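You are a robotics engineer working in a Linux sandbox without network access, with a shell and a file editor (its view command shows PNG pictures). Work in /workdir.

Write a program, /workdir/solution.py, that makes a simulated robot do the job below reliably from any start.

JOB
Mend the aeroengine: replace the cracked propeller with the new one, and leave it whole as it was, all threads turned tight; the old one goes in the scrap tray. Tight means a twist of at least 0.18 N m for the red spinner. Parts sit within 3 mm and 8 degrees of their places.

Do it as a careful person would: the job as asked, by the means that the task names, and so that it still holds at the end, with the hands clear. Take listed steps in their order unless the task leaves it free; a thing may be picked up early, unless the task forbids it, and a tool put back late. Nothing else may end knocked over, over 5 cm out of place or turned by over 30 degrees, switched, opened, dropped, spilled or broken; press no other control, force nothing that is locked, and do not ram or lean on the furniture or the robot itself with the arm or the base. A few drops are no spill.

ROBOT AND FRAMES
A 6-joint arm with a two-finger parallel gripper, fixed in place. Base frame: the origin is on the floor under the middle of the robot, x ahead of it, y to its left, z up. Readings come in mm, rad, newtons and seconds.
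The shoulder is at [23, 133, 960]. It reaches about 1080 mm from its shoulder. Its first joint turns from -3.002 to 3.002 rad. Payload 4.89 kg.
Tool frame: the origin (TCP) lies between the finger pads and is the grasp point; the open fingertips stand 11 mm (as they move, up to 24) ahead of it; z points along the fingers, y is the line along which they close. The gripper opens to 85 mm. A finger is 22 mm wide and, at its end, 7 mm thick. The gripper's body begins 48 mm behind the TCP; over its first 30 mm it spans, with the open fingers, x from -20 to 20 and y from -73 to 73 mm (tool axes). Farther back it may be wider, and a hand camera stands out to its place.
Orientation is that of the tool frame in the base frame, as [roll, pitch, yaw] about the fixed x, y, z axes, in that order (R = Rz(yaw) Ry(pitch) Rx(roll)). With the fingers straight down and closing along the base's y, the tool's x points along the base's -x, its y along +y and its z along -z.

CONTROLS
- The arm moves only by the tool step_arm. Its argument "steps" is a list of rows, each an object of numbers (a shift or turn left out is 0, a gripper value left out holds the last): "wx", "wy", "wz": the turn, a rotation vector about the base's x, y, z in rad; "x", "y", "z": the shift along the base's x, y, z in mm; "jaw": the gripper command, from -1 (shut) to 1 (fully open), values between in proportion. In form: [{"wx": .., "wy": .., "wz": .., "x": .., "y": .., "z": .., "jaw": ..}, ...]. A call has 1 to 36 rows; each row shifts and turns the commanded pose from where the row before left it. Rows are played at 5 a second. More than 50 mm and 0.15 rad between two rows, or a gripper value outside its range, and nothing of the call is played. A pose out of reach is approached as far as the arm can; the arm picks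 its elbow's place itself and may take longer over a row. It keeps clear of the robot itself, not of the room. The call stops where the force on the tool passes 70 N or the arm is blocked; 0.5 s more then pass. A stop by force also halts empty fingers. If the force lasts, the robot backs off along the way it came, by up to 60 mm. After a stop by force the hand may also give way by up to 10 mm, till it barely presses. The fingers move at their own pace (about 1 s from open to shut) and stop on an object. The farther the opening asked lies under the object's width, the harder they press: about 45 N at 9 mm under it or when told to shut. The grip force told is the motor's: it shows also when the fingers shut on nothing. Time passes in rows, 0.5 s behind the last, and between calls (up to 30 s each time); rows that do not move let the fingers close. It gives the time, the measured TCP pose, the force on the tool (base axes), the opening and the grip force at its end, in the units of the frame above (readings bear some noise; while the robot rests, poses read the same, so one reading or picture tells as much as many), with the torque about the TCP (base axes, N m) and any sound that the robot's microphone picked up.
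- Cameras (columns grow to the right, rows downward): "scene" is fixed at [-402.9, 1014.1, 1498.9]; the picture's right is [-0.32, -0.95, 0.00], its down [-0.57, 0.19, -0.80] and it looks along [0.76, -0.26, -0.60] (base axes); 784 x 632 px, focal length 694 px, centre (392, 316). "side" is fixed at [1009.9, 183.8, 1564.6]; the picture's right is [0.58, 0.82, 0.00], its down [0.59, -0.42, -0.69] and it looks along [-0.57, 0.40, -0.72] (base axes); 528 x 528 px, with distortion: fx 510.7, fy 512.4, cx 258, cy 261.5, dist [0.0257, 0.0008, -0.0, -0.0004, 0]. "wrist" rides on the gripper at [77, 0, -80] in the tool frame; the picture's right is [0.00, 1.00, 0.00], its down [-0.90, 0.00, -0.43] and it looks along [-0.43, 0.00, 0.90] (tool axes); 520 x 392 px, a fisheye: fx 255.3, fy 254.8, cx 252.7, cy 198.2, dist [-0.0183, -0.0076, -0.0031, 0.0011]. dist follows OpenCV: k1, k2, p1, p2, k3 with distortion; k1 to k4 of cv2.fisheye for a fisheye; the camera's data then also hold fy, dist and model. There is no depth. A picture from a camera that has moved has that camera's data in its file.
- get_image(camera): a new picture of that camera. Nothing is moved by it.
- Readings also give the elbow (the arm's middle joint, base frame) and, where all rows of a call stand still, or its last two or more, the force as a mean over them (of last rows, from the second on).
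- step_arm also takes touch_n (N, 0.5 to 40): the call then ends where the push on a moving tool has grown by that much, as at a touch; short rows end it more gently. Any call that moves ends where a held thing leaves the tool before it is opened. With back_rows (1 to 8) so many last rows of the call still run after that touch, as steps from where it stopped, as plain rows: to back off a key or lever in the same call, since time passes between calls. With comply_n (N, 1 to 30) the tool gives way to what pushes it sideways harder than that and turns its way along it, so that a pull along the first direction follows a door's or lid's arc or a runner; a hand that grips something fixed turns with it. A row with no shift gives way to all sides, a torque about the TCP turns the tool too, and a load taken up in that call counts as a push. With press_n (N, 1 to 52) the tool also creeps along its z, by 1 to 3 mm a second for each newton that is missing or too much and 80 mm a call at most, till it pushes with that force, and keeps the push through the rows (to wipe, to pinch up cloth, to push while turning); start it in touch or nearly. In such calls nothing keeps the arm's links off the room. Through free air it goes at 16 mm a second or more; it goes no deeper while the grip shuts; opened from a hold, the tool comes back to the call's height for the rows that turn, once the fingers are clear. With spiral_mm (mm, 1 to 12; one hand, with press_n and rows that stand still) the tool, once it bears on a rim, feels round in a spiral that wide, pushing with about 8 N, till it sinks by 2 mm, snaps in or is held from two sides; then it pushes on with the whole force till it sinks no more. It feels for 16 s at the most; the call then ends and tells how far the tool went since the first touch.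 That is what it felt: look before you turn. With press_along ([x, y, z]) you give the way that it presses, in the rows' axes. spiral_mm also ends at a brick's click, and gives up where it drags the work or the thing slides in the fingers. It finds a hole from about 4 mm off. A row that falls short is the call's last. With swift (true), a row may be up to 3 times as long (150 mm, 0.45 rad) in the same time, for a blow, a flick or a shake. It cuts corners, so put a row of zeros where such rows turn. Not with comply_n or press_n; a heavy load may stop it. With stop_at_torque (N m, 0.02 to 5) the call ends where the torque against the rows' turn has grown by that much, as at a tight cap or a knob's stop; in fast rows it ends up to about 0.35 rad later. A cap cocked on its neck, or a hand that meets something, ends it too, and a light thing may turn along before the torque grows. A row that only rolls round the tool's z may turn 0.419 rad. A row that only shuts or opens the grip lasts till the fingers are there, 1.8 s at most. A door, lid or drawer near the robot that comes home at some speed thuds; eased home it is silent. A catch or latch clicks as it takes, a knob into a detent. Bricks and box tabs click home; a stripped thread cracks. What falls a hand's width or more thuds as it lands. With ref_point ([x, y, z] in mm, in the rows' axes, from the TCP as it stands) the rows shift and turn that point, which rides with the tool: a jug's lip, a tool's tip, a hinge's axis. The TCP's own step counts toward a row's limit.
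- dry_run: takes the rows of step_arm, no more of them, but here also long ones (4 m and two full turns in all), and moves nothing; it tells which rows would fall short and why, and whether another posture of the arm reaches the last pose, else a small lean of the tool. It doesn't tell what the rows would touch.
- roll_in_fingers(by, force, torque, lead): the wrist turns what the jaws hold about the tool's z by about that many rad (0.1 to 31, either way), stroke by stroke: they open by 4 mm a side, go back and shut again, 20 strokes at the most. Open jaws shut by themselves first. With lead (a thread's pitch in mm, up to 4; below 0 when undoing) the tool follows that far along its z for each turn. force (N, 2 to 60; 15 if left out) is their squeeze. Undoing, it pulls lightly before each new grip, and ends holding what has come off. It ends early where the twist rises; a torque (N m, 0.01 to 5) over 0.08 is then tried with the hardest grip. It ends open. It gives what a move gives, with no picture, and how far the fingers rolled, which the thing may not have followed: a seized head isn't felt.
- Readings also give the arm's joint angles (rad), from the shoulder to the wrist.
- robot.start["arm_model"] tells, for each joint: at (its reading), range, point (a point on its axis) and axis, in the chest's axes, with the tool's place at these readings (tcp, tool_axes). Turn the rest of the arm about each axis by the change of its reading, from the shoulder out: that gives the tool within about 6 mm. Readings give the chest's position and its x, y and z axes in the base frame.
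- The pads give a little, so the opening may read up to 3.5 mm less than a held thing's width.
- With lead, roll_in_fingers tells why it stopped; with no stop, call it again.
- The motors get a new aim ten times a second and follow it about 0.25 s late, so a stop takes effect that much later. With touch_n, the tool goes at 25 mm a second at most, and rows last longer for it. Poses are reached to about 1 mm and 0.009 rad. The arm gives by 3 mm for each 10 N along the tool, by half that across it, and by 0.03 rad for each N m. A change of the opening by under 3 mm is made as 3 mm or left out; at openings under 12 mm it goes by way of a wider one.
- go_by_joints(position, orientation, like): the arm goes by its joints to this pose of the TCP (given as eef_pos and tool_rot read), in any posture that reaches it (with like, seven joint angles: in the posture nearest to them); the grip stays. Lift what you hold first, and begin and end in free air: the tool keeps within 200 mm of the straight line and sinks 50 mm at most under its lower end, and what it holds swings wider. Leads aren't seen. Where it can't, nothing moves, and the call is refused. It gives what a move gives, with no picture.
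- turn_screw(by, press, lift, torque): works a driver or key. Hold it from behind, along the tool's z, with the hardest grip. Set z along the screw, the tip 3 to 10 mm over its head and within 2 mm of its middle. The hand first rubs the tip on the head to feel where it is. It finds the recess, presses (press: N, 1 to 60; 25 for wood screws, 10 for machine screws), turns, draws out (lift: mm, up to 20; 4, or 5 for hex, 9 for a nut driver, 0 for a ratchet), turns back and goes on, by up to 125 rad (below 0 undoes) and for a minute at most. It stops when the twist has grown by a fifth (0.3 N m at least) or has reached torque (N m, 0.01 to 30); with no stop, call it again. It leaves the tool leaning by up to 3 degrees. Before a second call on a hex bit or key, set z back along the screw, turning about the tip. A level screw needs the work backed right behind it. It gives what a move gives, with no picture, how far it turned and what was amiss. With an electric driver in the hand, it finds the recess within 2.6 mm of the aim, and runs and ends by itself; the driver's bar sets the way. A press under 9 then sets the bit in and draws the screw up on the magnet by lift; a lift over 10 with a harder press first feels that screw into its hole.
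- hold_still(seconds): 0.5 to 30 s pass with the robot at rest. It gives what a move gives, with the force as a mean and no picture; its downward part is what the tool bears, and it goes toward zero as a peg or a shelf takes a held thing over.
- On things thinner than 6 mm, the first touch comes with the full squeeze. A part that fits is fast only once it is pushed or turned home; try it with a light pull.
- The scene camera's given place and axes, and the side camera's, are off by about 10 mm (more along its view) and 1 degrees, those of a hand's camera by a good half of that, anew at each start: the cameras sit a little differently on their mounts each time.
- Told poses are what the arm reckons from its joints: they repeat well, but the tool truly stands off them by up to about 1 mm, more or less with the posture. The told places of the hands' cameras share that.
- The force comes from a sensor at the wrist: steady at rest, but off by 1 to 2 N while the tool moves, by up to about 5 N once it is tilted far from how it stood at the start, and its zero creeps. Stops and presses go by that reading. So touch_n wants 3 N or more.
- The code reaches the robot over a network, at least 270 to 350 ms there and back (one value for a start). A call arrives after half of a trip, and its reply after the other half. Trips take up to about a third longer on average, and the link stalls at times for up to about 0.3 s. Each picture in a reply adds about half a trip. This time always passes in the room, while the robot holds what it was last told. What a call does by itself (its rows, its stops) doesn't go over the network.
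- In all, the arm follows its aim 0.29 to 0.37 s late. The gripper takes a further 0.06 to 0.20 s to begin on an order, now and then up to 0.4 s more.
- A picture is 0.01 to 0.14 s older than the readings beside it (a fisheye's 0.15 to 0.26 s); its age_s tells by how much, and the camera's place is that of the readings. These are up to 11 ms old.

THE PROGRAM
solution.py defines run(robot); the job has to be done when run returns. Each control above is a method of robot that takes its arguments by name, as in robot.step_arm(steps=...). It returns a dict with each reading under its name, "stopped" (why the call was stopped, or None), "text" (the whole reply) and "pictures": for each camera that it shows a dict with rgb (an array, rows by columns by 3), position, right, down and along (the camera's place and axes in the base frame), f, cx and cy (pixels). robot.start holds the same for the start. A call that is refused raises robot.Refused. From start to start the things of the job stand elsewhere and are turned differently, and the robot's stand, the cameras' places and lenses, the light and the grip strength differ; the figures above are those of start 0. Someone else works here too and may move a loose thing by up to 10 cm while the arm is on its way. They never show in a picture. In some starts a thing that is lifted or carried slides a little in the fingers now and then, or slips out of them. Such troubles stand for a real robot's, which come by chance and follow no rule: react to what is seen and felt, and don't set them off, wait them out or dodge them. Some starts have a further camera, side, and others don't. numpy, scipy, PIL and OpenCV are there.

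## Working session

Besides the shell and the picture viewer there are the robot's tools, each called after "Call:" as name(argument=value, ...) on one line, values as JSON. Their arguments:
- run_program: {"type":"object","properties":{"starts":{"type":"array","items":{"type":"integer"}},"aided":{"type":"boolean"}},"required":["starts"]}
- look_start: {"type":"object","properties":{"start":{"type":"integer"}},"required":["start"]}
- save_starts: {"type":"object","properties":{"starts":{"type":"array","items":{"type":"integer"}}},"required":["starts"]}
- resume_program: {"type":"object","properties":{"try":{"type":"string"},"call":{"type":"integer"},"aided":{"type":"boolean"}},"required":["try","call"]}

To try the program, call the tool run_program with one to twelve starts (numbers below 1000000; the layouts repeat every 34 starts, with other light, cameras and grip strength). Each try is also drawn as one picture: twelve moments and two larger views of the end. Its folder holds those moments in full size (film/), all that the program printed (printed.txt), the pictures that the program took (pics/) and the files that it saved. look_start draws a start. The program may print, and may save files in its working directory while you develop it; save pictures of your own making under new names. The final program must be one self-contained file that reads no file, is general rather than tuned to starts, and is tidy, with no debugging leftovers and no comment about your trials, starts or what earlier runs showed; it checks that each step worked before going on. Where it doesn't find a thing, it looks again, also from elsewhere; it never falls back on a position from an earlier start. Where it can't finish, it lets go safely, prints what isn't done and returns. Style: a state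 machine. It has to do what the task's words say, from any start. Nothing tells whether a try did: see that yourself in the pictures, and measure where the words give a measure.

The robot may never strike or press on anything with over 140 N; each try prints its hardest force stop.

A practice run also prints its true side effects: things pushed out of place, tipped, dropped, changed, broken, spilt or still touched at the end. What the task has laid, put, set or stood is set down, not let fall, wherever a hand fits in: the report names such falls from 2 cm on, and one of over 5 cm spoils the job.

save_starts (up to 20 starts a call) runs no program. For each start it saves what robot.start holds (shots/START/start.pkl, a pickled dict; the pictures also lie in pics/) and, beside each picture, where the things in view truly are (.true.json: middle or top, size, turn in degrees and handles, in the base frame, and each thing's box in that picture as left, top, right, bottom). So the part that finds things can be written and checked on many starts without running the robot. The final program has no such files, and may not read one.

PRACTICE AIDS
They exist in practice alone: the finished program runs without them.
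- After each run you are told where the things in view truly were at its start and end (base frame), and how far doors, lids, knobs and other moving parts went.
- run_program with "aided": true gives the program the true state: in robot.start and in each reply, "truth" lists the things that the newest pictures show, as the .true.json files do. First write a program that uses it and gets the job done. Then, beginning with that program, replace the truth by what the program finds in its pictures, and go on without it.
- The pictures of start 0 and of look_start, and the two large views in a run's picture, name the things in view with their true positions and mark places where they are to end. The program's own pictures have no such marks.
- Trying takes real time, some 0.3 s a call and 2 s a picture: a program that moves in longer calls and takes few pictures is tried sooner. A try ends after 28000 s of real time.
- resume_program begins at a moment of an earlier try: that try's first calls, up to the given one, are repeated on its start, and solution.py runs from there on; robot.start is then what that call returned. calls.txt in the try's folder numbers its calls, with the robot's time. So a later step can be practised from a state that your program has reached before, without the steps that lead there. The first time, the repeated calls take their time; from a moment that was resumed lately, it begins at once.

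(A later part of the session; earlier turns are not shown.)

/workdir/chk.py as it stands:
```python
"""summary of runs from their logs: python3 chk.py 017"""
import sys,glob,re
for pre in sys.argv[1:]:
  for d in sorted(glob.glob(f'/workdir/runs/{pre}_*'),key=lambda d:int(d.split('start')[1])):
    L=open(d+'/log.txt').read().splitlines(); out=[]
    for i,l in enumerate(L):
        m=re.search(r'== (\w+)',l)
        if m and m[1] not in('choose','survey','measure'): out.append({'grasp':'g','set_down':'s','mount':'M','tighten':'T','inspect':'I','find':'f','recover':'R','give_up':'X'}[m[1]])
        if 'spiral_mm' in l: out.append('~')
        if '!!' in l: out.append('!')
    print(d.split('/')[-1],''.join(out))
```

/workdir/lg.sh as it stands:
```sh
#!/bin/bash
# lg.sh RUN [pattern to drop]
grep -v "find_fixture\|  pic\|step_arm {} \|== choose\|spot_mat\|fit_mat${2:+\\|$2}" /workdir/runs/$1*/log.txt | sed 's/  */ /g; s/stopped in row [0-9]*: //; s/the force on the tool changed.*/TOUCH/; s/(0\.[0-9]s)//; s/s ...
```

```bash
cd /workdir && python3 chk.py 019; ./lg.sh 019_start56 | head -60
```

```text
019_start34 fgsgsgsgMgM~gMTI
019_start35 fgsgsgs!RsgM~gM~gMTI
019_start37 fgsgsgsgM~gM~gMTI
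019_start39 fgsgsgsgM~gMgMTI
019_start40 fgsgsgsg!RgsgM!RfgM~gMgMTI
019_start41 fgsgsgsgsgMgMgMsgMTI
019_start43 fgsgsgsg!Rgs!Rs!Rs!Rs!Rs!Rs!Rs!Rs!Rs!Rs!Rs!Rs!Rs!X
019_start44 fgsgsgsg!RfgM~gM~~gM~TI
019_start45 fgsgsgsg!RfgM~g!RgM~gM~TI
019_start46 fgsgsgsgsgM~~gMgMTI
019_start49 fgsgsgsgsgM~~gM~gMTI
019_start56 fgsgsgsgs!Rs!Rf!Rf!Rf!Rf!Rf!Rf!Rf!Rf!Rf!Rf!Rf!Rf!X
 0 #0 == survey
 10 #4 find_leaflet -> P[397.6 757.4 785.3][0. 0. -51.6] q0.61 q0.43 q0.44 
 10 #4 == measure
 26 #10 calibrate [0. 0. 0. 0. 0. 0.] 10 -> [6.9 0.7 0. 0. 0. 0. ] q0.79 
 36 #14 {'touch_n': 4.0} [661.7 632.9 959.4] gap 0.0 27.8  TOUCH
 41 #18 calibrate [6.9 0.7 0. 0. 0. 0. ] 0 -> [7. -0. 1.3 0. 0. 0. ] q0.80 
 41 #18 find_pin_angle -> -0.67 q0.88 
 41 #18 find_leaflet -> P[393.1 765.2 783.3][0. 0. -45.7] q0.80 q0.56 q0.42 
 41 #18 == find
 47 #22 find_loose new propeller [325. 160.] -> P[593.3 750.5 796.3][0. 0. 48.2] q0.96 
 47 #22 == grasp
 47 #22 grasp new propeller -> S(P[578.6 738.2 818.8][-170.9 39.6 -125.9] o38) 
 58 #28 find_loose new propeller -> P[593.7 750.8 796.3][0. 0. 48.2] q0.85 
 58 #28 grasp new propeller -> S(P[578.9 738.5 818.8][-170.9 39.6 -126. ] o38) 
 64 #30 {'touch_n': 6} [578.7 737.4 818.6] gap 37.6 0.0  
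 70 #33 {'touch_n': 7} [551.1 714.8 860. ] gap 26.2 35.0  
 70 #34 TRUTH new propeller [566. 728. 838.] 49.0 4
 70 #34 find_in_hand P[551.5 715.3 860.4][-170.7 39.3 -125.9] new propeller P[-0.9 0. 30. ][-173.1 -40. 179.8] -> P[-1.4 0.7 29.1][-174.6 -39.2 178.6] q0.74 q0.75 q0.57 q0.48 q0.48 q0.54 q0.41 q0.37 
 70 #34 == set_down
 70 #34 parking new propeller P[-1.4 0.7 29.1][-174.6 -39.2 178.6] -> S(P[523.8 730.5 818. ][-174.2 39.2 -113.2] o45) (1.9s)
 75 #36 TRUTH new propeller [514. 717. 839.] 64.0 2
 75 #36 find_in_hand P[504.9 700.6 860.6][-174.2 39.5 -113.1] new propeller P[-1.4 0.7 29.1][-174.6 -39.2 178.6] -> P[-0.9 0.6 28.4][-179.3 -39.1 179.1] q0.66 q0.65 q0.53 q0.48 q0.38 q0.55 q0.39 q0.41
 75 #36 parking new propeller P[-0.9 0.6 28.4][-179.3 -39.1 179.1] -> S(P[525.6 730.6 817.8][-179.8 39.1 -116.7] o45) (1.9s)
 85 #40 {'touch_n': 5} [525.5 730. 830.8] gap 26.2 34.8  
 88 #41 {'touch_n': 4.0} [525.3 730.1 818.4] gap 26.2 35.0  TOUCH
 95 #44 {'touch_n': 7} [510.3 699.3 860.5] gap 45.6 0.0  
 95 #45 TRUTH new propeller [534. 748. 796.] 65.0 0
 95 #45 find_loose new propeller -> P[533.9 747.9 796.3][0. 0. 64.6] q0.94 
 95 #45 == grasp
 95 #45 grasp spinner -> S(P[664.8 630.6 926.7][-180. 0. -146.5] o48) 
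 102 #49 find_loose new propeller -> P[533.7 748.4 796.3][0. 0. 64.8] q0.95 
 102 #49 grasp spinner -> S(P[664.9 631.1 926.7][-180. 0. -146.5] o48) 
 110 #53 {'touch_n': 6} [665.1 630.9 926.3] gap 45.6 0.2  
 182 #54 roll_in_fingers {'by': -31, 'force': 30, 'torque': 0.4, 'lead': -1.25} [664.9 630.5 930.3] gap 44.8 0.1  -15.184 
 248 #55 roll_in_fingers {'by': -31, 'force': 30, 'torque': 0.4, 'lead': -1.25} [665.1 630.3 937.3] gap 30.0 34.7  -12.741 it has come off its thread and is still held
 254 #58 {'touch_n': 7} [664.9 630.3 992.4] gap 30.0 34.5  
 254 #59 TRUTH red spinner [665. 631. 983.] 102.0 0
 254 #59 find_in_hand P[664.6 631.5 992.3][-179.7 -0.1 13.3] spinner P[0.1 0. 8.3][-180. 0.1 -90. ] -> P[0.3 0.5 8.2][179.8 -0. -90. ] q1.00 
 254 #59 == set_down
 254 #59 parking spinner P[0.3 0.5 8.2][179.8 -0. -90. ] -> S(P[768.3 541. 815.2][-180. 0.2 -4.7] o49) 
 260 #63 TRUTH red spinner [768. 541. 861.] 85.0 0
 260 #63 find_in_hand P[768. 542.1 870.3][-179.9 -0.1 -4.6] spinner P[0.3 0.5 8.2][179.8 -0. -90. ] -> P[0.5 0.5 7.8][179.6 -0.1 -90. ] q0.94 
 260 #63 parking spinner P[0.5 0.5 7.8][179.6 -0.1 -90. ] -> S(P[768.1 541. 814.9][-179.9 0.4 -4.6] o49) 
 269 #67 {'touch_n': 5} [768.5 540.9 828.4] gap 30.0 35.0  
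 271 #68 {'touch_n': 4.0} [768.2 540.6 816.5] gap 30.0 34.9  TOUCH
 278 #71 {'touch_n': 7} [769.4 541.1 871.3] gap 48.6 0.0  
 278 #72 TRUTH red spinner [768. 541. 807.] 84.0 0
 278 #72 find_loose spinner -> P[767.6 541.7 807. ][0. 0. 85.4] q0.95 
 278 #72 == grasp
 278 #72 grasp hub plate -> S(P[664.9 631.1 916.3][-180. 0. -146.5] o52) 
 290 #78 find_loose new propeller -> P[533.6 748.5 796.3][0. 0. 64.8] q0.93 
 290 #78 find_loose spinner -> P[769.2 541. 807. ][0. 0. 85.4] q0.75 q0.55 q0.35 q0.42 q0.37 q0.41 q0.50 q0.72 
 290 #78 grasp hub plate -> S(P[664.9 631. 916.3][-180. 0. -146.5] o52) 
 298 #82 {'touch_n': 6} [665. 630.1 917.1] gap 52.1 0.2  
 305 #85 {'touch_n': 7} [665.5 630.2 971.8] gap 33.8 33.5  
 305 #86 TRUTH hub plate [665. 630. 950.] -56.0 0
 305 #86 find_in_hand P[665.9 630.5 972.1][-179.5 -0.1 -146.6] hub plate P[-0.5 0. 21.2][-179.9 -0.5 -90.1] -> P[-0.2 0.4 21. ][-179.5 0. -90.1] q0.89 
 305 #86 == set_down
 305 #86 parking hub plate P[-0.2 0.4 21. ][-179.5 0. -90.1] -> S(P[703.3 492.4 814.8][180. -0.5 -146.6] o45) 
 311 #90 TRUTH hub plate [704. 493. 848.] -56.0 1
```

```bash
cd /workdir && ./lg.sh 019_start43 | grep -A42 -B8 "fingers missed" | head -60; ./lg.sh 019_start35 | grep -B6 -A12 "no room"
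```

```text
 312 #96 find_loose hub plate -> P[614.5 515.2 793.8][0. 0. -101.7] q1.00 
 312 #96 find_loose cracked propeller -> P[751.5 482.4 800.3][0. 0. -133.6] q0.81 q0.83 q0.83 q0.83 q0.33 q0.57 q0.33 
 312 #96 == grasp
 312 #96 grasp new propeller -> S(P[404.8 755. 814.9][180. 0. -147.9] o44) 
 321 #100 TRUTH new propeller [469. 750. 796.] 36.0 0
 321 #100 find_loose new propeller -> P[407.7 754.7 796.3][0. 0. 32.] q0.84 
 321 #100 grasp new propeller -> S(P[407.7 754.7 814.9][180. 0. -148.] o44) 
 326 #102 {'touch_n': 6} [407. 754.9 814.9] gap 44.5 0.0  
 330 #104 !! grasp the fingers missed the new propeller
 330 #104 == recover
 338 #108 {'touch_n': 7} [407.1 754.5 870. ] gap 44.8 0.1  
 341 #110 TRUTH new propeller [490. 749. 796.] 39.0 0
 341 #110 find_loose new propeller -> P[489.8 749.5 796.3][0. 0. 39.6] q0.20 q0.18 q0.21 q0.17 q0.20 q0.15 q0.18 q0.95 
 341 #110 find_loose spinner -> P[677. 580.7 807. ][0. 0. 48.6] q1.00 
 341 #110 find_loose hub plate -> P[615.8 514.6 793.8][0. 0. -101.7] q1.00 
 341 #110 find_loose cracked propeller -> P[752. 482.4 800.3][0. 0. -133.7] q0.91 
 341 #110 == grasp
 341 #110 grasp new propeller -> S(P[452.8 718.9 813.5][180. 0. -140.4] o42) 
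 352 #116 find_loose new propeller -> P[490.3 749.4 796.3][0. 0. 39.5] q0.87 
 352 #116 grasp new propeller -> S(P[453.2 718.8 813.5][-180. 0. -140.5] o42) 
 360 #120 {'touch_n': 6} [454.2 718.8 813.3] gap 41.6 0.1  
 367 #123 {'touch_n': 7} [454.5 718.8 868.6] gap 5.6 27.3  
 367 #124 TRUTH new propeller [492. 750. 859.] 41.0 68
 367 #124 find_in_hand P[454.9 718.5 868.7][-179.9 0. -140.4] new propeller P[-47.2 0. 17.1][112.8 0.2 -179.6] -> None q0.22 q0.16 q0.32 q0.26 q0.10 q0.22 q0.21 q0.16 
 367 #124 == set_down
 367 #124 parking new propeller P[-47.2 0. 17.1][112.8 0.2 -179.6] -> S(P[406.4 739.4 812.3][128.4 0.2 -155.5] o44) (1.7s)
 367 #124 !! set_down there is no clear way
 367 #124 == recover
 376 #126 {'touch_n': 7} [454.8 718.7 923.6] gap 5.6 28.0  
 379 #128 TRUTH new propeller [616. 709. 984.] 44.0 68
 379 #128 find_loose spinner -> P[677.4 580.6 807. ][0. 0. 48.6] q1.00 
 379 #128 find_loose hub plate -> P[616.1 514.4 793.8][0. 0. -101.7] q1.00 
 379 #128 find_loose cracked propeller -> P[752.4 482.2 800.3][0. 0. -133.7] q0.90 
 379 #128 == set_down
 379 #128 parking new propeller P[-47.2 0. 17.1][112.8 0.2 -179.6] -> S(P[399.4 745.6 812.1][128.4 0.2 -151.8] o44) (2.0s)
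 379 #128 !! set_down there is no clear way
 379 #128 == recover
 386 #131 find_loose spinner -> P[677.4 580.6 807. ][0. 0. 48.6] q1.00 
 386 #131 find_loose hub plate -> P[616.2 514.4 793.8][0. 0. -101.7] q1.00 
 386 #131 find_loose cracked propeller -> P[752.4 482. 800.3][0. 0. -133.7] q0.92 
 386 #131 == set_down
 386 #131 parking new propeller P[-47.2 0. 17.1][112.8 0.2 -179.6] -> S(P[399.4 745.6 812.1][128.4 0.2 -151.8] o44) (2.0s)
 386 #131 !! set_down there is no clear way
 386 #131 == recover
 393 #134 find_loose spinner -> P[677.1 580.6 807. ][0. 0. 48.6] q1.00 
 393 #134 find_loose hub plate -> P[615.9 514.4 793.8][0. 0. -101.7] q1.00 
 393 #134 == set_down
 393 #134 parking new propeller P[-47.2 0. 17.1][112.8 0.2 -179.6] -> S(P[399.7 745.3 812.1][128.4 0.2 -151.3] o44) (2.0s)
 393 #134 !! set_down there is no clear way
 393 #134 == recover
 400 #137 find_loose spinner -> P[676.9 580.6 807. ][0. 0. 48.6] q1.00 
 279 #83 find_in_hand P[679.6 400.2 958.5][179.9 -0.2 119.8] cracked propeller P[0.1 0. 18.8][-179.8 0.1 179.8] -> P[1.4 -0.7 18.7][-179.9 0.7 179.9] q0.84 
 279 #83 == set_down
 279 #83 scrapping cracked propeller P[1.4 -0.7 18.7][-179.9 0.7 179.9] -> S(P[818.1 300. 819.1][-179.9 -0.7 -135.4] o45) 
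 286 #87 TRUTH cracked propeller [817. 301. 856.] 45.0 1
 286 #87 find_in_hand P[817.9 301.1 875.1][179.7 -0.9 -135.5] cracked propeller P[1.4 -0.7 18.7][-179.9 0.7 179.9] -> P[1.4 -0.6 18.6][180. 0.7 179.9] q0.89 
 286 #87 scrapping cracked propeller P[1.4 -0.6 18.6][180. 0.7 179.9] -> None 
 286 #87 !! set_down the hand has no room for the cracked propeller
 286 #87 == recover
 293 #89 {'touch_n': 7} [819.2 301. 929.5] gap 26.1 26.7  
 295 #91 TRUTH cracked propeller [696. 409. 975.] 23.0 0
 295 #91 find_loose new propeller -> P[540.8 538.5 796.4][0. 0. 117.1] q0.98 
 295 #91 find_loose spinner -> P[629.6 549.9 807.1][-0. -0. 79.9] q1.00 
 295 #91 find_loose hub plate -> P[588.2 632.8 793.9][0. -0. -59.9] q1.00 
 295 #91 == set_down
 295 #91 scrapping cracked propeller P[1.4 -0.6 18.6][180. 0.7 179.9] -> S(P[818.9 301.5 819.1][180. -0.7 -134.5] o45) 
 298 #93 TRUTH cracked propeller [819. 302. 855.] 45.0 0
 298 #93 find_in_hand P[819. 302.4 874.6][180. -0.7 -135. ] cracked propeller P[1.4 -0.6 18.6][180. 0.7 179.9] -> P[1.3 -0.6 18.6][180. 0.7 179.9] q0.88 
 298 #93 scrapping cracked propeller P[1.3 -0.6 18.6][180. 0.7 179.9] -> S(P[817.2 302. 819. ][180. -0.7 -134.5] o45) 
 306 #97 {'touch_n': 5} [817.3 302.3 832.2] gap 26.1 27.0  
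```

```bash
cd /workdir && grep -n "" runs/019_start56/log.txt | sed 's/  */ /g' | cut -c1-230 | awk '/#86 == set_down/{f=1} f' | head -50; echo; grep "find_fixture scrap" runs/019_start35/log.txt | sed 's/  */ /g' | cut -c1-200 | sed -n 1,14p
```

```text
106: 305 #86 == set_down
107: 305 #86 parking hub plate P[-0.2 0.4 21. ][-179.5 0. -90.1] -> S(P[703.3 492.4 814.8][ 180. -0.5 -146.6] o45) (0.3s)
108: 311 #90 TRUTH hub plate [704. 493. 848.] -56.0 1
109: 311 #90 pic 17 P[704.3 493. 869.8][ 179.8 -0.4 -146.5]
110: 311 #90 find_in_hand P[704.3 493. 869.8][ 179.8 -0.4 -146.5] hub plate P[-0.2 0.4 21. ][-179.5 0. -90.1] -> P[-0.1 0.5 20.8][-179.2 0. -90.1] q0.96 (0.0s)
111: 311 #90 find_fixture engine P[664.9 631. 789.3][ 0. 0. -18.] 0.45 -> P[664.9 631.6 789.3][ 0. 0. -18.5] q0.55 q0.17 q0.07 q0.24 q0.07 (0.1s)
112: 311 #90 find_fixture scrap tray P[824.5 459.5 789.3][ 0. 0. 44.7] 0.45 -> P[822.9 458. 789.3][ 0. 0. 44.9] q0.97 (0.0s)
113: 311 #90 find_loose spinner -> P[769.5 542.6 807. ][ 0. 0. 85.4] q0.70 q0.23 q0.29 q0.35 q0.23 q0.41 q0.40 q0.45 (0.0s)
114: 311 #90 parking hub plate P[-0.1 0.5 20.8][-179.2 0. -90.1] -> S(P[703.5 492.5 814.6][ 180. -0.8 -146.5] o45) (0.3s)
115: 318 #93 step_arm {'touch_n': 5} [703.5 493.2 828.1] gap 33.8 34.2 F [-0.2, 0.6, 0.6] Mz 0.01 
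116: 321 #94 step_arm {'touch_n': 4.0} [703.1 493.2 815.2] gap 33.8 33.6 F [-0.3, 0.4, 0.8] Mz 0.01 stopped in row 10: the force on the tool changed by as much as was ask
117: 323 #95 step_arm {} [703.2 493.2 815.2] gap 44.8 0.0 F [-0.1, 0.5, 0.2] Mz 0.01 
118: 327 #97 step_arm {'touch_n': 7} [704.6 494.3 870.4] gap 44.8 0.0 F [-0.3, 0.0, -0.1] Mz -0.02 
119: 327 #98 TRUTH hub plate [703. 493. 793.] -56.0 0
120: 327 #98 pic 18 P[705.1 494.4 870.6][-179.8 -0.9 -146. ]
121: 327 #98 find_fixture engine P[664.9 631.6 789.3][ 0. 0. -18.5] 0.45 -> P[664.9 631.3 789.3][ 0. 0. -18.7] q0.60 (0.0s)
122: 327 #98 find_fixture scrap tray P[822.9 458. 789.3][ 0. 0. 44.9] 0.45 -> P[822.8 457.8 789.3][ 0. 0. 44.8] q1.00 (0.0s)
123: 327 #98 find_loose spinner -> P[769.3 542.1 807. ][ 0. 0. 85.4] q1.00 (0.0s)
124: 327 #98 find_loose hub plate -> P[703.4 493.4 793.8][ 0. 0. -56.4] q1.00 (0.0s)
125: 327 #98 == choose
126: 327 #98 == grasp
127: 327 #98 grasp cracked propeller -> S(P[664.9 631.3 902.9][180. 0. -57.3] o44) (0.0s)
128: 334 #102 pic 19 P[666. 632.6 958.1][-179.7 0.1 -57.3]
129: 334 #102 find_fixture engine P[664.9 631.3 789.3][ 0. 0. -18.7] 0.45 -> P[665.1 631.1 789.3][ 0. 0. -17.9] q0.66 (0.0s)
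130: 334 #102 find_loose new propeller -> P[534.1 748.9 796.3][ 0. 0. 64.8] q0.88 (0.0s)
131: 334 #102 find_loose spinner -> P[768.5 541.5 807. ][ 0. 0. 85.4] q1.00 (0.0s)
132: 334 #102 find_loose hub plate -> P[703.4 493.4 793.8][ 0. 0. -56.4] q1.00 (0.0s)
133: 334 #102 grasp cracked propeller -> S(P[665.1 631.1 902.9][180. 0. -56.5] o44) (0.0s)
134: 341 #105 step_arm {'touch_n': 6} [664.9 631.1 903. ] gap 44.8 0.1 F [-0.1, -0.3, 0.4] Mz 0.03 
135: 343 #106 step_arm {} [664.8 631. 903.1] gap 25.8 34.6 F [-0.4, -0.4, 0.1] Mz 0.01 
136: 347 #108 step_arm {'touch_n': 7} [664.5 631.2 926.3] gap 7.6 34.8 F [-0.6, -1.3, -0.1] Mz 0.01 stopped in row 7: the held thing left the tool; the commanded pose is 
137: 347 #109 pic 20 P[664.8 632.1 926.4][-179.9 0.1 -56.3]
138: 347 #109 find_in_hand P[664.8 632.1 926.4][-179.9 0.1 -56.3] cracked propeller P[ 0.2 -0. 18.7][179.8 0.2 0.1] -> None q0.27 q0.38 q0.37 q0.28 q0.25 q0.31 q0.31 q0.21 (0.1s)
139: 347 #109 == set_down
140: 347 #109 scrapping cracked propeller P[ 0.2 -0. 18.7][179.8 0.2 0.1] -> S(P[822.8 457.9 819. ][-179.8 0.2 -135.1] o27) (0.0s)
141: 356 #112 step_arm {} [822.5 459.7 922.9] gap 7.2 34.5 F [-6.3, -1.2, -1.8] Mz 0.02 stopped in row 4: the arm was blocked; the commanded pose is now the m
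142: 356 #112 !! set_down a move was cut short (stopped in row 4: the arm was blocked; the commanded pose is now the measured one)
143: 356 #112 == recover
144: 362 #114 step_arm {'touch_n': 7} [821.9 459.3 974.9] gap 7.2 34.4 F [-0.1, -0.3, -13.1] Mz 0.0 
145: 364 #116 TRUTH model aeroengine [667. 628. 917.] -127.0 1
146: 364 #116 TRUTH red spinner [904. 438. 802.] -85.0 18
147: 364 #116 TRUTH cracked propeller [667. 629. 951.] -128.0 1
148: 364 #116 pic 21 P[668.3 629.3 995.1][ 180. -0.1 -142.5]
149: 364 #116 find_fixture engine P[665.1 631.1 789.3][ 0. 0. -17.9] 0.45 -> None q0.20 q0.27 q0.13 q0.22 q0.18 (0.2s)
150: 364 #116 find_fixture scrap tray P[822.8 457.8 789.3][ 0. 0. 44.8] 0.45 -> None q0.27 q0.24 q0.26 q0.19 q0.23 (0.1s)
151: 364 #116 find_loose new propeller -> P[533.7 748.4 796.3][ 0. 0. 64.7] q0.94 (0.0s)
152: 364 #116 find_loose spinner -> P[906.6 440.6 794.9][163.6 76.3 -89.6] q0.01 q0.08 q0.03 q0.03 q0.02 q0.03 q0.03 q0.08 (0.2s)
153: 364 #116 find_loose hub plate -> P[703.8 492.8 793.8][ 0. 0. -56.4] q1.00 (0.0s)
154: 364 #116 == set_down
155: 364 #116 scrapping cracked propeller P[ 0.2 -0. 18.7][179.8 0.2 0.1] -> S(P[822.8 457.9 819. ][-179.8 0.2 -135.1] o26) (0.0s)

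 38 #18 find_fixture scrap tray None 0.45 -> P[818.6 300.6 789.4][ 0. 0. 45.7] q0.94 (0.1s)
 43 #22 find_fixture scrap tray P[818.6 300.6 789.4][ 0. 0. 45.7] 0.45 -> P[818.3 299.9 789.4][ 0. 0. 45.4] q0.85 (0.0s)
 49 #26 find_fixture scrap tray P[818.3 299.9 789.4][ 0. 0. 45.4] 0.45 -> P[817.7 299.9 789.4][ 0. 0. 45.9] q0.93 (0.0s)
 226 #54 find_fixture scrap tray P[817.7 299.9 789.4][ 0. 0. 45.9] 0.45 -> P[818. 300.1 789.4][ 0. 0. 45.8] q0.94 (0.0s)
 266 #76 find_fixture scrap tray P[818. 300.1 789.4][ 0. 0. 45.8] 0.45 -> P[817.5 298.4 789.4][ 0. 0. 44.7] q0.76 (0.0s)
 286 #87 find_fixture scrap tray P[817.5 298.4 789.4][ 0. 0. 44.7] 0.45 -> P[635.9 474.2 789.4][ 0. 0. 91.9] q0.55 q0.64 q0.59 q0.57 q0.45 (0.1s)
 295 #91 find_fixture scrap tray P[635.9 474.2 789.4][ 0. 0. 91.9] 0.45 -> P[818.2 300. 789.4][ 0. 0. 45.6] q0.27 q0.88 (0.1s)
 298 #93 find_fixture scrap tray P[818.2 300. 789.4][ 0. 0. 45.6] 0.45 -> P[816.6 300.4 789.4][ 0. 0. 45.6] q0.59 q0.60 q0.49 q0.53 q0.49 (0.1s)
 315 #102 find_fixture scrap tray P[816.6 300.4 789.4][ 0. 0. 45.6] 0.45 -> P[815.7 300.6 789.4][ 0. 0. 45.3] q0.67 (0.0s)
 346 #118 find_fixture scrap tray P[815.7 300.6 789.4][ 0. 0. 45.3] 0.45 -> P[817.7 298.3 789.4][ 0. 0. 45.] q0.60 q0.28 q0.14 q0.28 q0.26 (0.1s)
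 398 #144 find_fixture scrap tray P[817.7 298.3 789.4][ 0. 0. 45.] 0.45 -> P[818.2 300.2 789.4][ 0. 0. 45.6] q0.89 (0.0s)
 446 #170 find_fixture scrap tray P[818.2 300.2 789.4][ 0. 0. 45.6] 0.45 -> P[818. 299.8 789.4][ 0. 0. 45.7] q0.87 (0.0s)
 606 #192 find_fixture scrap tray P[818. 299.8 789.4][ 0. 0. 45.7] 0.45 -> P[818.2 299.8 789.4][ 0. 0. 45.6] q0.93 (0.0s)
 622 #201 find_fixture scrap tray P[818.2 299.8 789.4][ 0. 0. 45.6] 0.45 -> P[817.7 300.2 789.4][ 0. 0. 46.5] q0.61 (0.0s)
```

```bash
cd /workdir && ./lg.sh 019_start40 find_loose | grep -B9 -A3 "fingers missed"; ./lg.sh 019_start40 | grep -B8 -A14 "held thing left" | head -30;  ./lg.sh 019_start45 | grep -B9 -A8 "fingers missed"; ./lg.sh 019_start45 | grep -B3 -A10 "held thing left" | head -16; ./lg.sh 019_start44 | grep -B3 -A10 "held thing left" | head -16; grep "pic" runs/019_start43/log.txt | sed -n 24,28p
```

```text
 288 #85 scrapping cracked propeller P[0.4 -0.4 17. ][-179.9 -0.2 -0.3] -> S(P[734.7 499.3 817.4][179.9 -0.2 -136.8] o45) 
 295 #89 {'touch_n': 5} [735.2 499.1 831. ] gap 26.0 41.0  
 298 #90 {'touch_n': 4.0} [735. 499.1 818.3] gap 26.0 40.9  TOUCH
 304 #93 {'touch_n': 7} [734.7 499.3 873.2] gap 45.6 0.2  
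 304 #94 TRUTH cracked propeller [735. 499. 800.] -136.0 0
 304 #94 == grasp
 304 #94 grasp new propeller -> S(P[426.8 823.5 814.5][-180. 0. -137.2] o44) 
 312 #98 grasp new propeller -> S(P[427.9 823.7 815. ][-180. 0. -136.4] o44) 
 320 #102 {'touch_n': 6} [427.6 823.9 815.1] gap 45.6 0.1  
 323 #104 !! grasp the fingers missed the new propeller
 323 #104 == recover
 332 #108 {'touch_n': 7} [427.4 823.8 870.1] gap 44.5 0.0  
 335 #110 TRUTH new propeller [481. 776. 796.] 41.0 0
 391 #137 find_loose new propeller -> P[446.8 814.9 796.4][0. 0. 36.2] q0.88 
 391 #137 grasp new propeller -> S(P[446.8 814.9 815. ][-180. 0. -143.8] o44) 
 399 #141 {'touch_n': 6} [446.9 814.5 815.1] gap 44.0 0.0  
 405 #144 {'touch_n': 7} [446.7 814.7 870. ] gap 26.0 40.5  
 405 #145 TRUTH new propeller [447. 815. 848.] 36.0 0
 405 #145 find_in_hand P[446.4 814.6 869.5][179.8 -0.3 -144. ] new propeller P[-0.2 0. 18.7][179.7 0.2 180. ] -> P[0. -0.4 20.5][179.9 0.9 179.8] q0.89 
 405 #145 == mount
 405 #145 mounting new propeller P[0. -0.4 20.5][179.9 0.9 179.8] -> S(P[556.9 692.7 904.9][179.9 -0.9 -87.5] o44) 
 407 #146 !! mount a move was cut short (the held thing left the tool; the commanded pose is now the measured one)
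 407 #146 == recover
 416 #150 {'touch_n': 7} [436.5 792. 965.2] gap 43.7 0.0  
 418 #152 TRUTH new propeller [440. 799. 796.] 36.0 0
 418 #152 find_loose spinner -> P[623.7 560.5 807.1][-0. 0. 55.5] q0.88 
 418 #152 find_loose hub plate -> P[681.3 615.1 793.9][0. 0. -87.3] q1.00 
 418 #152 == find
 424 #156 find_loose spinner -> P[624.1 560.3 807.1][-0. 0. 55.5] q0.90 
 424 #156 find_loose hub plate -> P[681.5 615.1 793.9][0. 0. -87.3] q1.00 
 424 #156 find_loose new propeller [325. 160.] -> P[439.5 798.6 796.4][0. 0. 36.2] q0.96 
 424 #156 == grasp
 424 #156 grasp new propeller -> S(P[439.5 798.6 815. ][-180. 0. -143.8] o44) 
 430 #160 find_loose new propeller -> P[439.6 799.3 796.4][0. 0. 36.1] q0.88 
 430 #160 grasp new propeller -> S(P[439.6 799.3 815. ][-180. 0. -143.9] o44) 
 438 #164 {'touch_n': 6} [439.7 799.3 814.8] gap 44.0 0.1  
 401 #143 {'press_n': 8, 'spiral_mm': 4} [588.2 529.2 904.7] gap 26.1 34.9  it sank and bears again, or is held from two sides; 
 407 #146 {'touch_n': 7} [588.2 529.2 959.7] gap 44.4 0.0  
 407 #146 == grasp
 407 #146 grasp hub plate -> S(P[388.1 665.3 814.5][180. 0. -134.3] o52) 
 416 #152 TRUTH new propeller [588. 529. 884.] -62.0 0
 416 #152 find_loose spinner -> P[470.4 639.5 807.2][0. 0. 97.2] q0.91 
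 416 #152 find_loose hub plate -> P[387.6 665. 794. ][0. 0. -62.3] q1.00 
 416 #152 grasp hub plate -> S(P[387.6 665. 814.5][180. 0. -134.3] o52) 
 420 #153 {'touch_n': 6} [388.5 665.2 814.9] gap 52.5 0.1  
 423 #155 !! grasp the fingers missed the hub plate
 423 #155 == recover
 432 #159 {'touch_n': 7} [388.4 664.7 869.7] gap 43.5 0.0  
 435 #161 TRUTH hub plate [414. 581. 793.] -73.0 0
 435 #161 find_loose spinner -> P[468.7 638.5 807.2][0. 0. 97.2] q1.00 
 435 #161 find_loose cracked propeller -> P[685.9 407.4 800.5][0. 0. -134.9] q0.84 
 435 #161 == grasp
 435 #161 grasp hub plate -> S(P[387.6 665. 814.5][180. 0. -134.3] o52) 
 441 #165 find_loose spinner -> P[470.4 639.6 807.2][0. 0. 97.2] q0.95 
 327 #105 find_loose hub plate -> P[388. 665.3 794. ][0. 0. -62.3] q1.00 
 327 #105 grasp new propeller -> S(P[344.8 743.3 815.1][-180. 0. -128.9] o44) 
 335 #109 {'touch_n': 6} [344.8 743. 815.3] gap 45.6 0.0  
 342 #112 {'touch_n': 7} [344.3 743.3 870.1] gap 0.0 14.0  the held thing left the tool; the commanded pose is
 342 #113 !! grasp the new propeller left the fingers
 342 #113 == recover
 351 #117 {'touch_n': 7} [344.2 743.5 924.8] gap 44.4 0.0  
 354 #119 find_loose spinner -> P[468.4 638.8 807.2][0. 0. 97.2] q1.00 
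 354 #119 find_loose cracked propeller -> P[685.6 407.6 800.5][0. 0. -135.] q0.87 
 354 #119 == find
 359 #123 find_loose spinner -> P[468.5 638.6 807.2][0. 0. 97.2] q1.00 
 359 #123 find_loose cracked propeller -> P[685.9 407.1 800.5][0. 0. -135.] q0.85 
 359 #123 find_loose new propeller [325. 160.] -> P[342.5 742.2 796.5][0. 0. 51.6] q0.80 q0.77 q0.26 q0.18 q0.20 q0.84 q0.85 q0.83 
 359 #123 == grasp
 319 #96 find_loose hub plate -> P[395.4 736.6 794.1][0. -0. -67.] q1.00 
 319 #96 grasp new propeller -> S(P[527.3 768.5 815.2][-180. 0. -125.2] o44) 
 327 #100 {'touch_n': 6} [528.3 768.3 815. ] gap 45.6 0.1  
 332 #103 {'touch_n': 7} [528.2 768.2 843.4] gap 0.0 24.3  the held thing left the tool; the commanded pose is 
 332 #104 !! grasp the new propeller left the fingers
 332 #104 == recover
 341 #108 {'touch_n': 7} [528.4 768.4 898.2] gap 43.6 0.0  
 344 #110 find_loose spinner -> P[577.6 705.9 807.3][0. -0. -13.] q1.00 
 344 #110 find_loose cracked propeller -> P[766.5 455.1 800.6][0. 0. 44.2] q0.92 
 344 #110 == find
 350 #114 find_loose spinner -> P[577.5 706.1 807.3][0. -0. -13.] q1.00 
 350 #114 find_loose cracked propeller -> P[766.6 454.8 800.6][0. 0. 44.2] q0.91 
 350 #114 find_loose new propeller [325. 160.] -> P[527.3 768. 796.6][0. 0. 54.8] q0.94 
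 350 #114 == grasp
  379 #128     pic 23 P[580.2 674.6 994.1][-179.9   -0.1 -136.7]
  386 #131     pic 24 P[580.2 674.6 994.1][-179.9   -0.1 -136.7]
  393 #134     pic 25 P[579. 675. 994.][-179.9   -0.1 -136.2]
  400 #137     pic 26 P[579.8 674.5 994.2][ 179.8    0.3 -136.2]
  407 #140     pic 27 P[578.9 675.1 994.6][-179.9   -0.1 -136.7]
```

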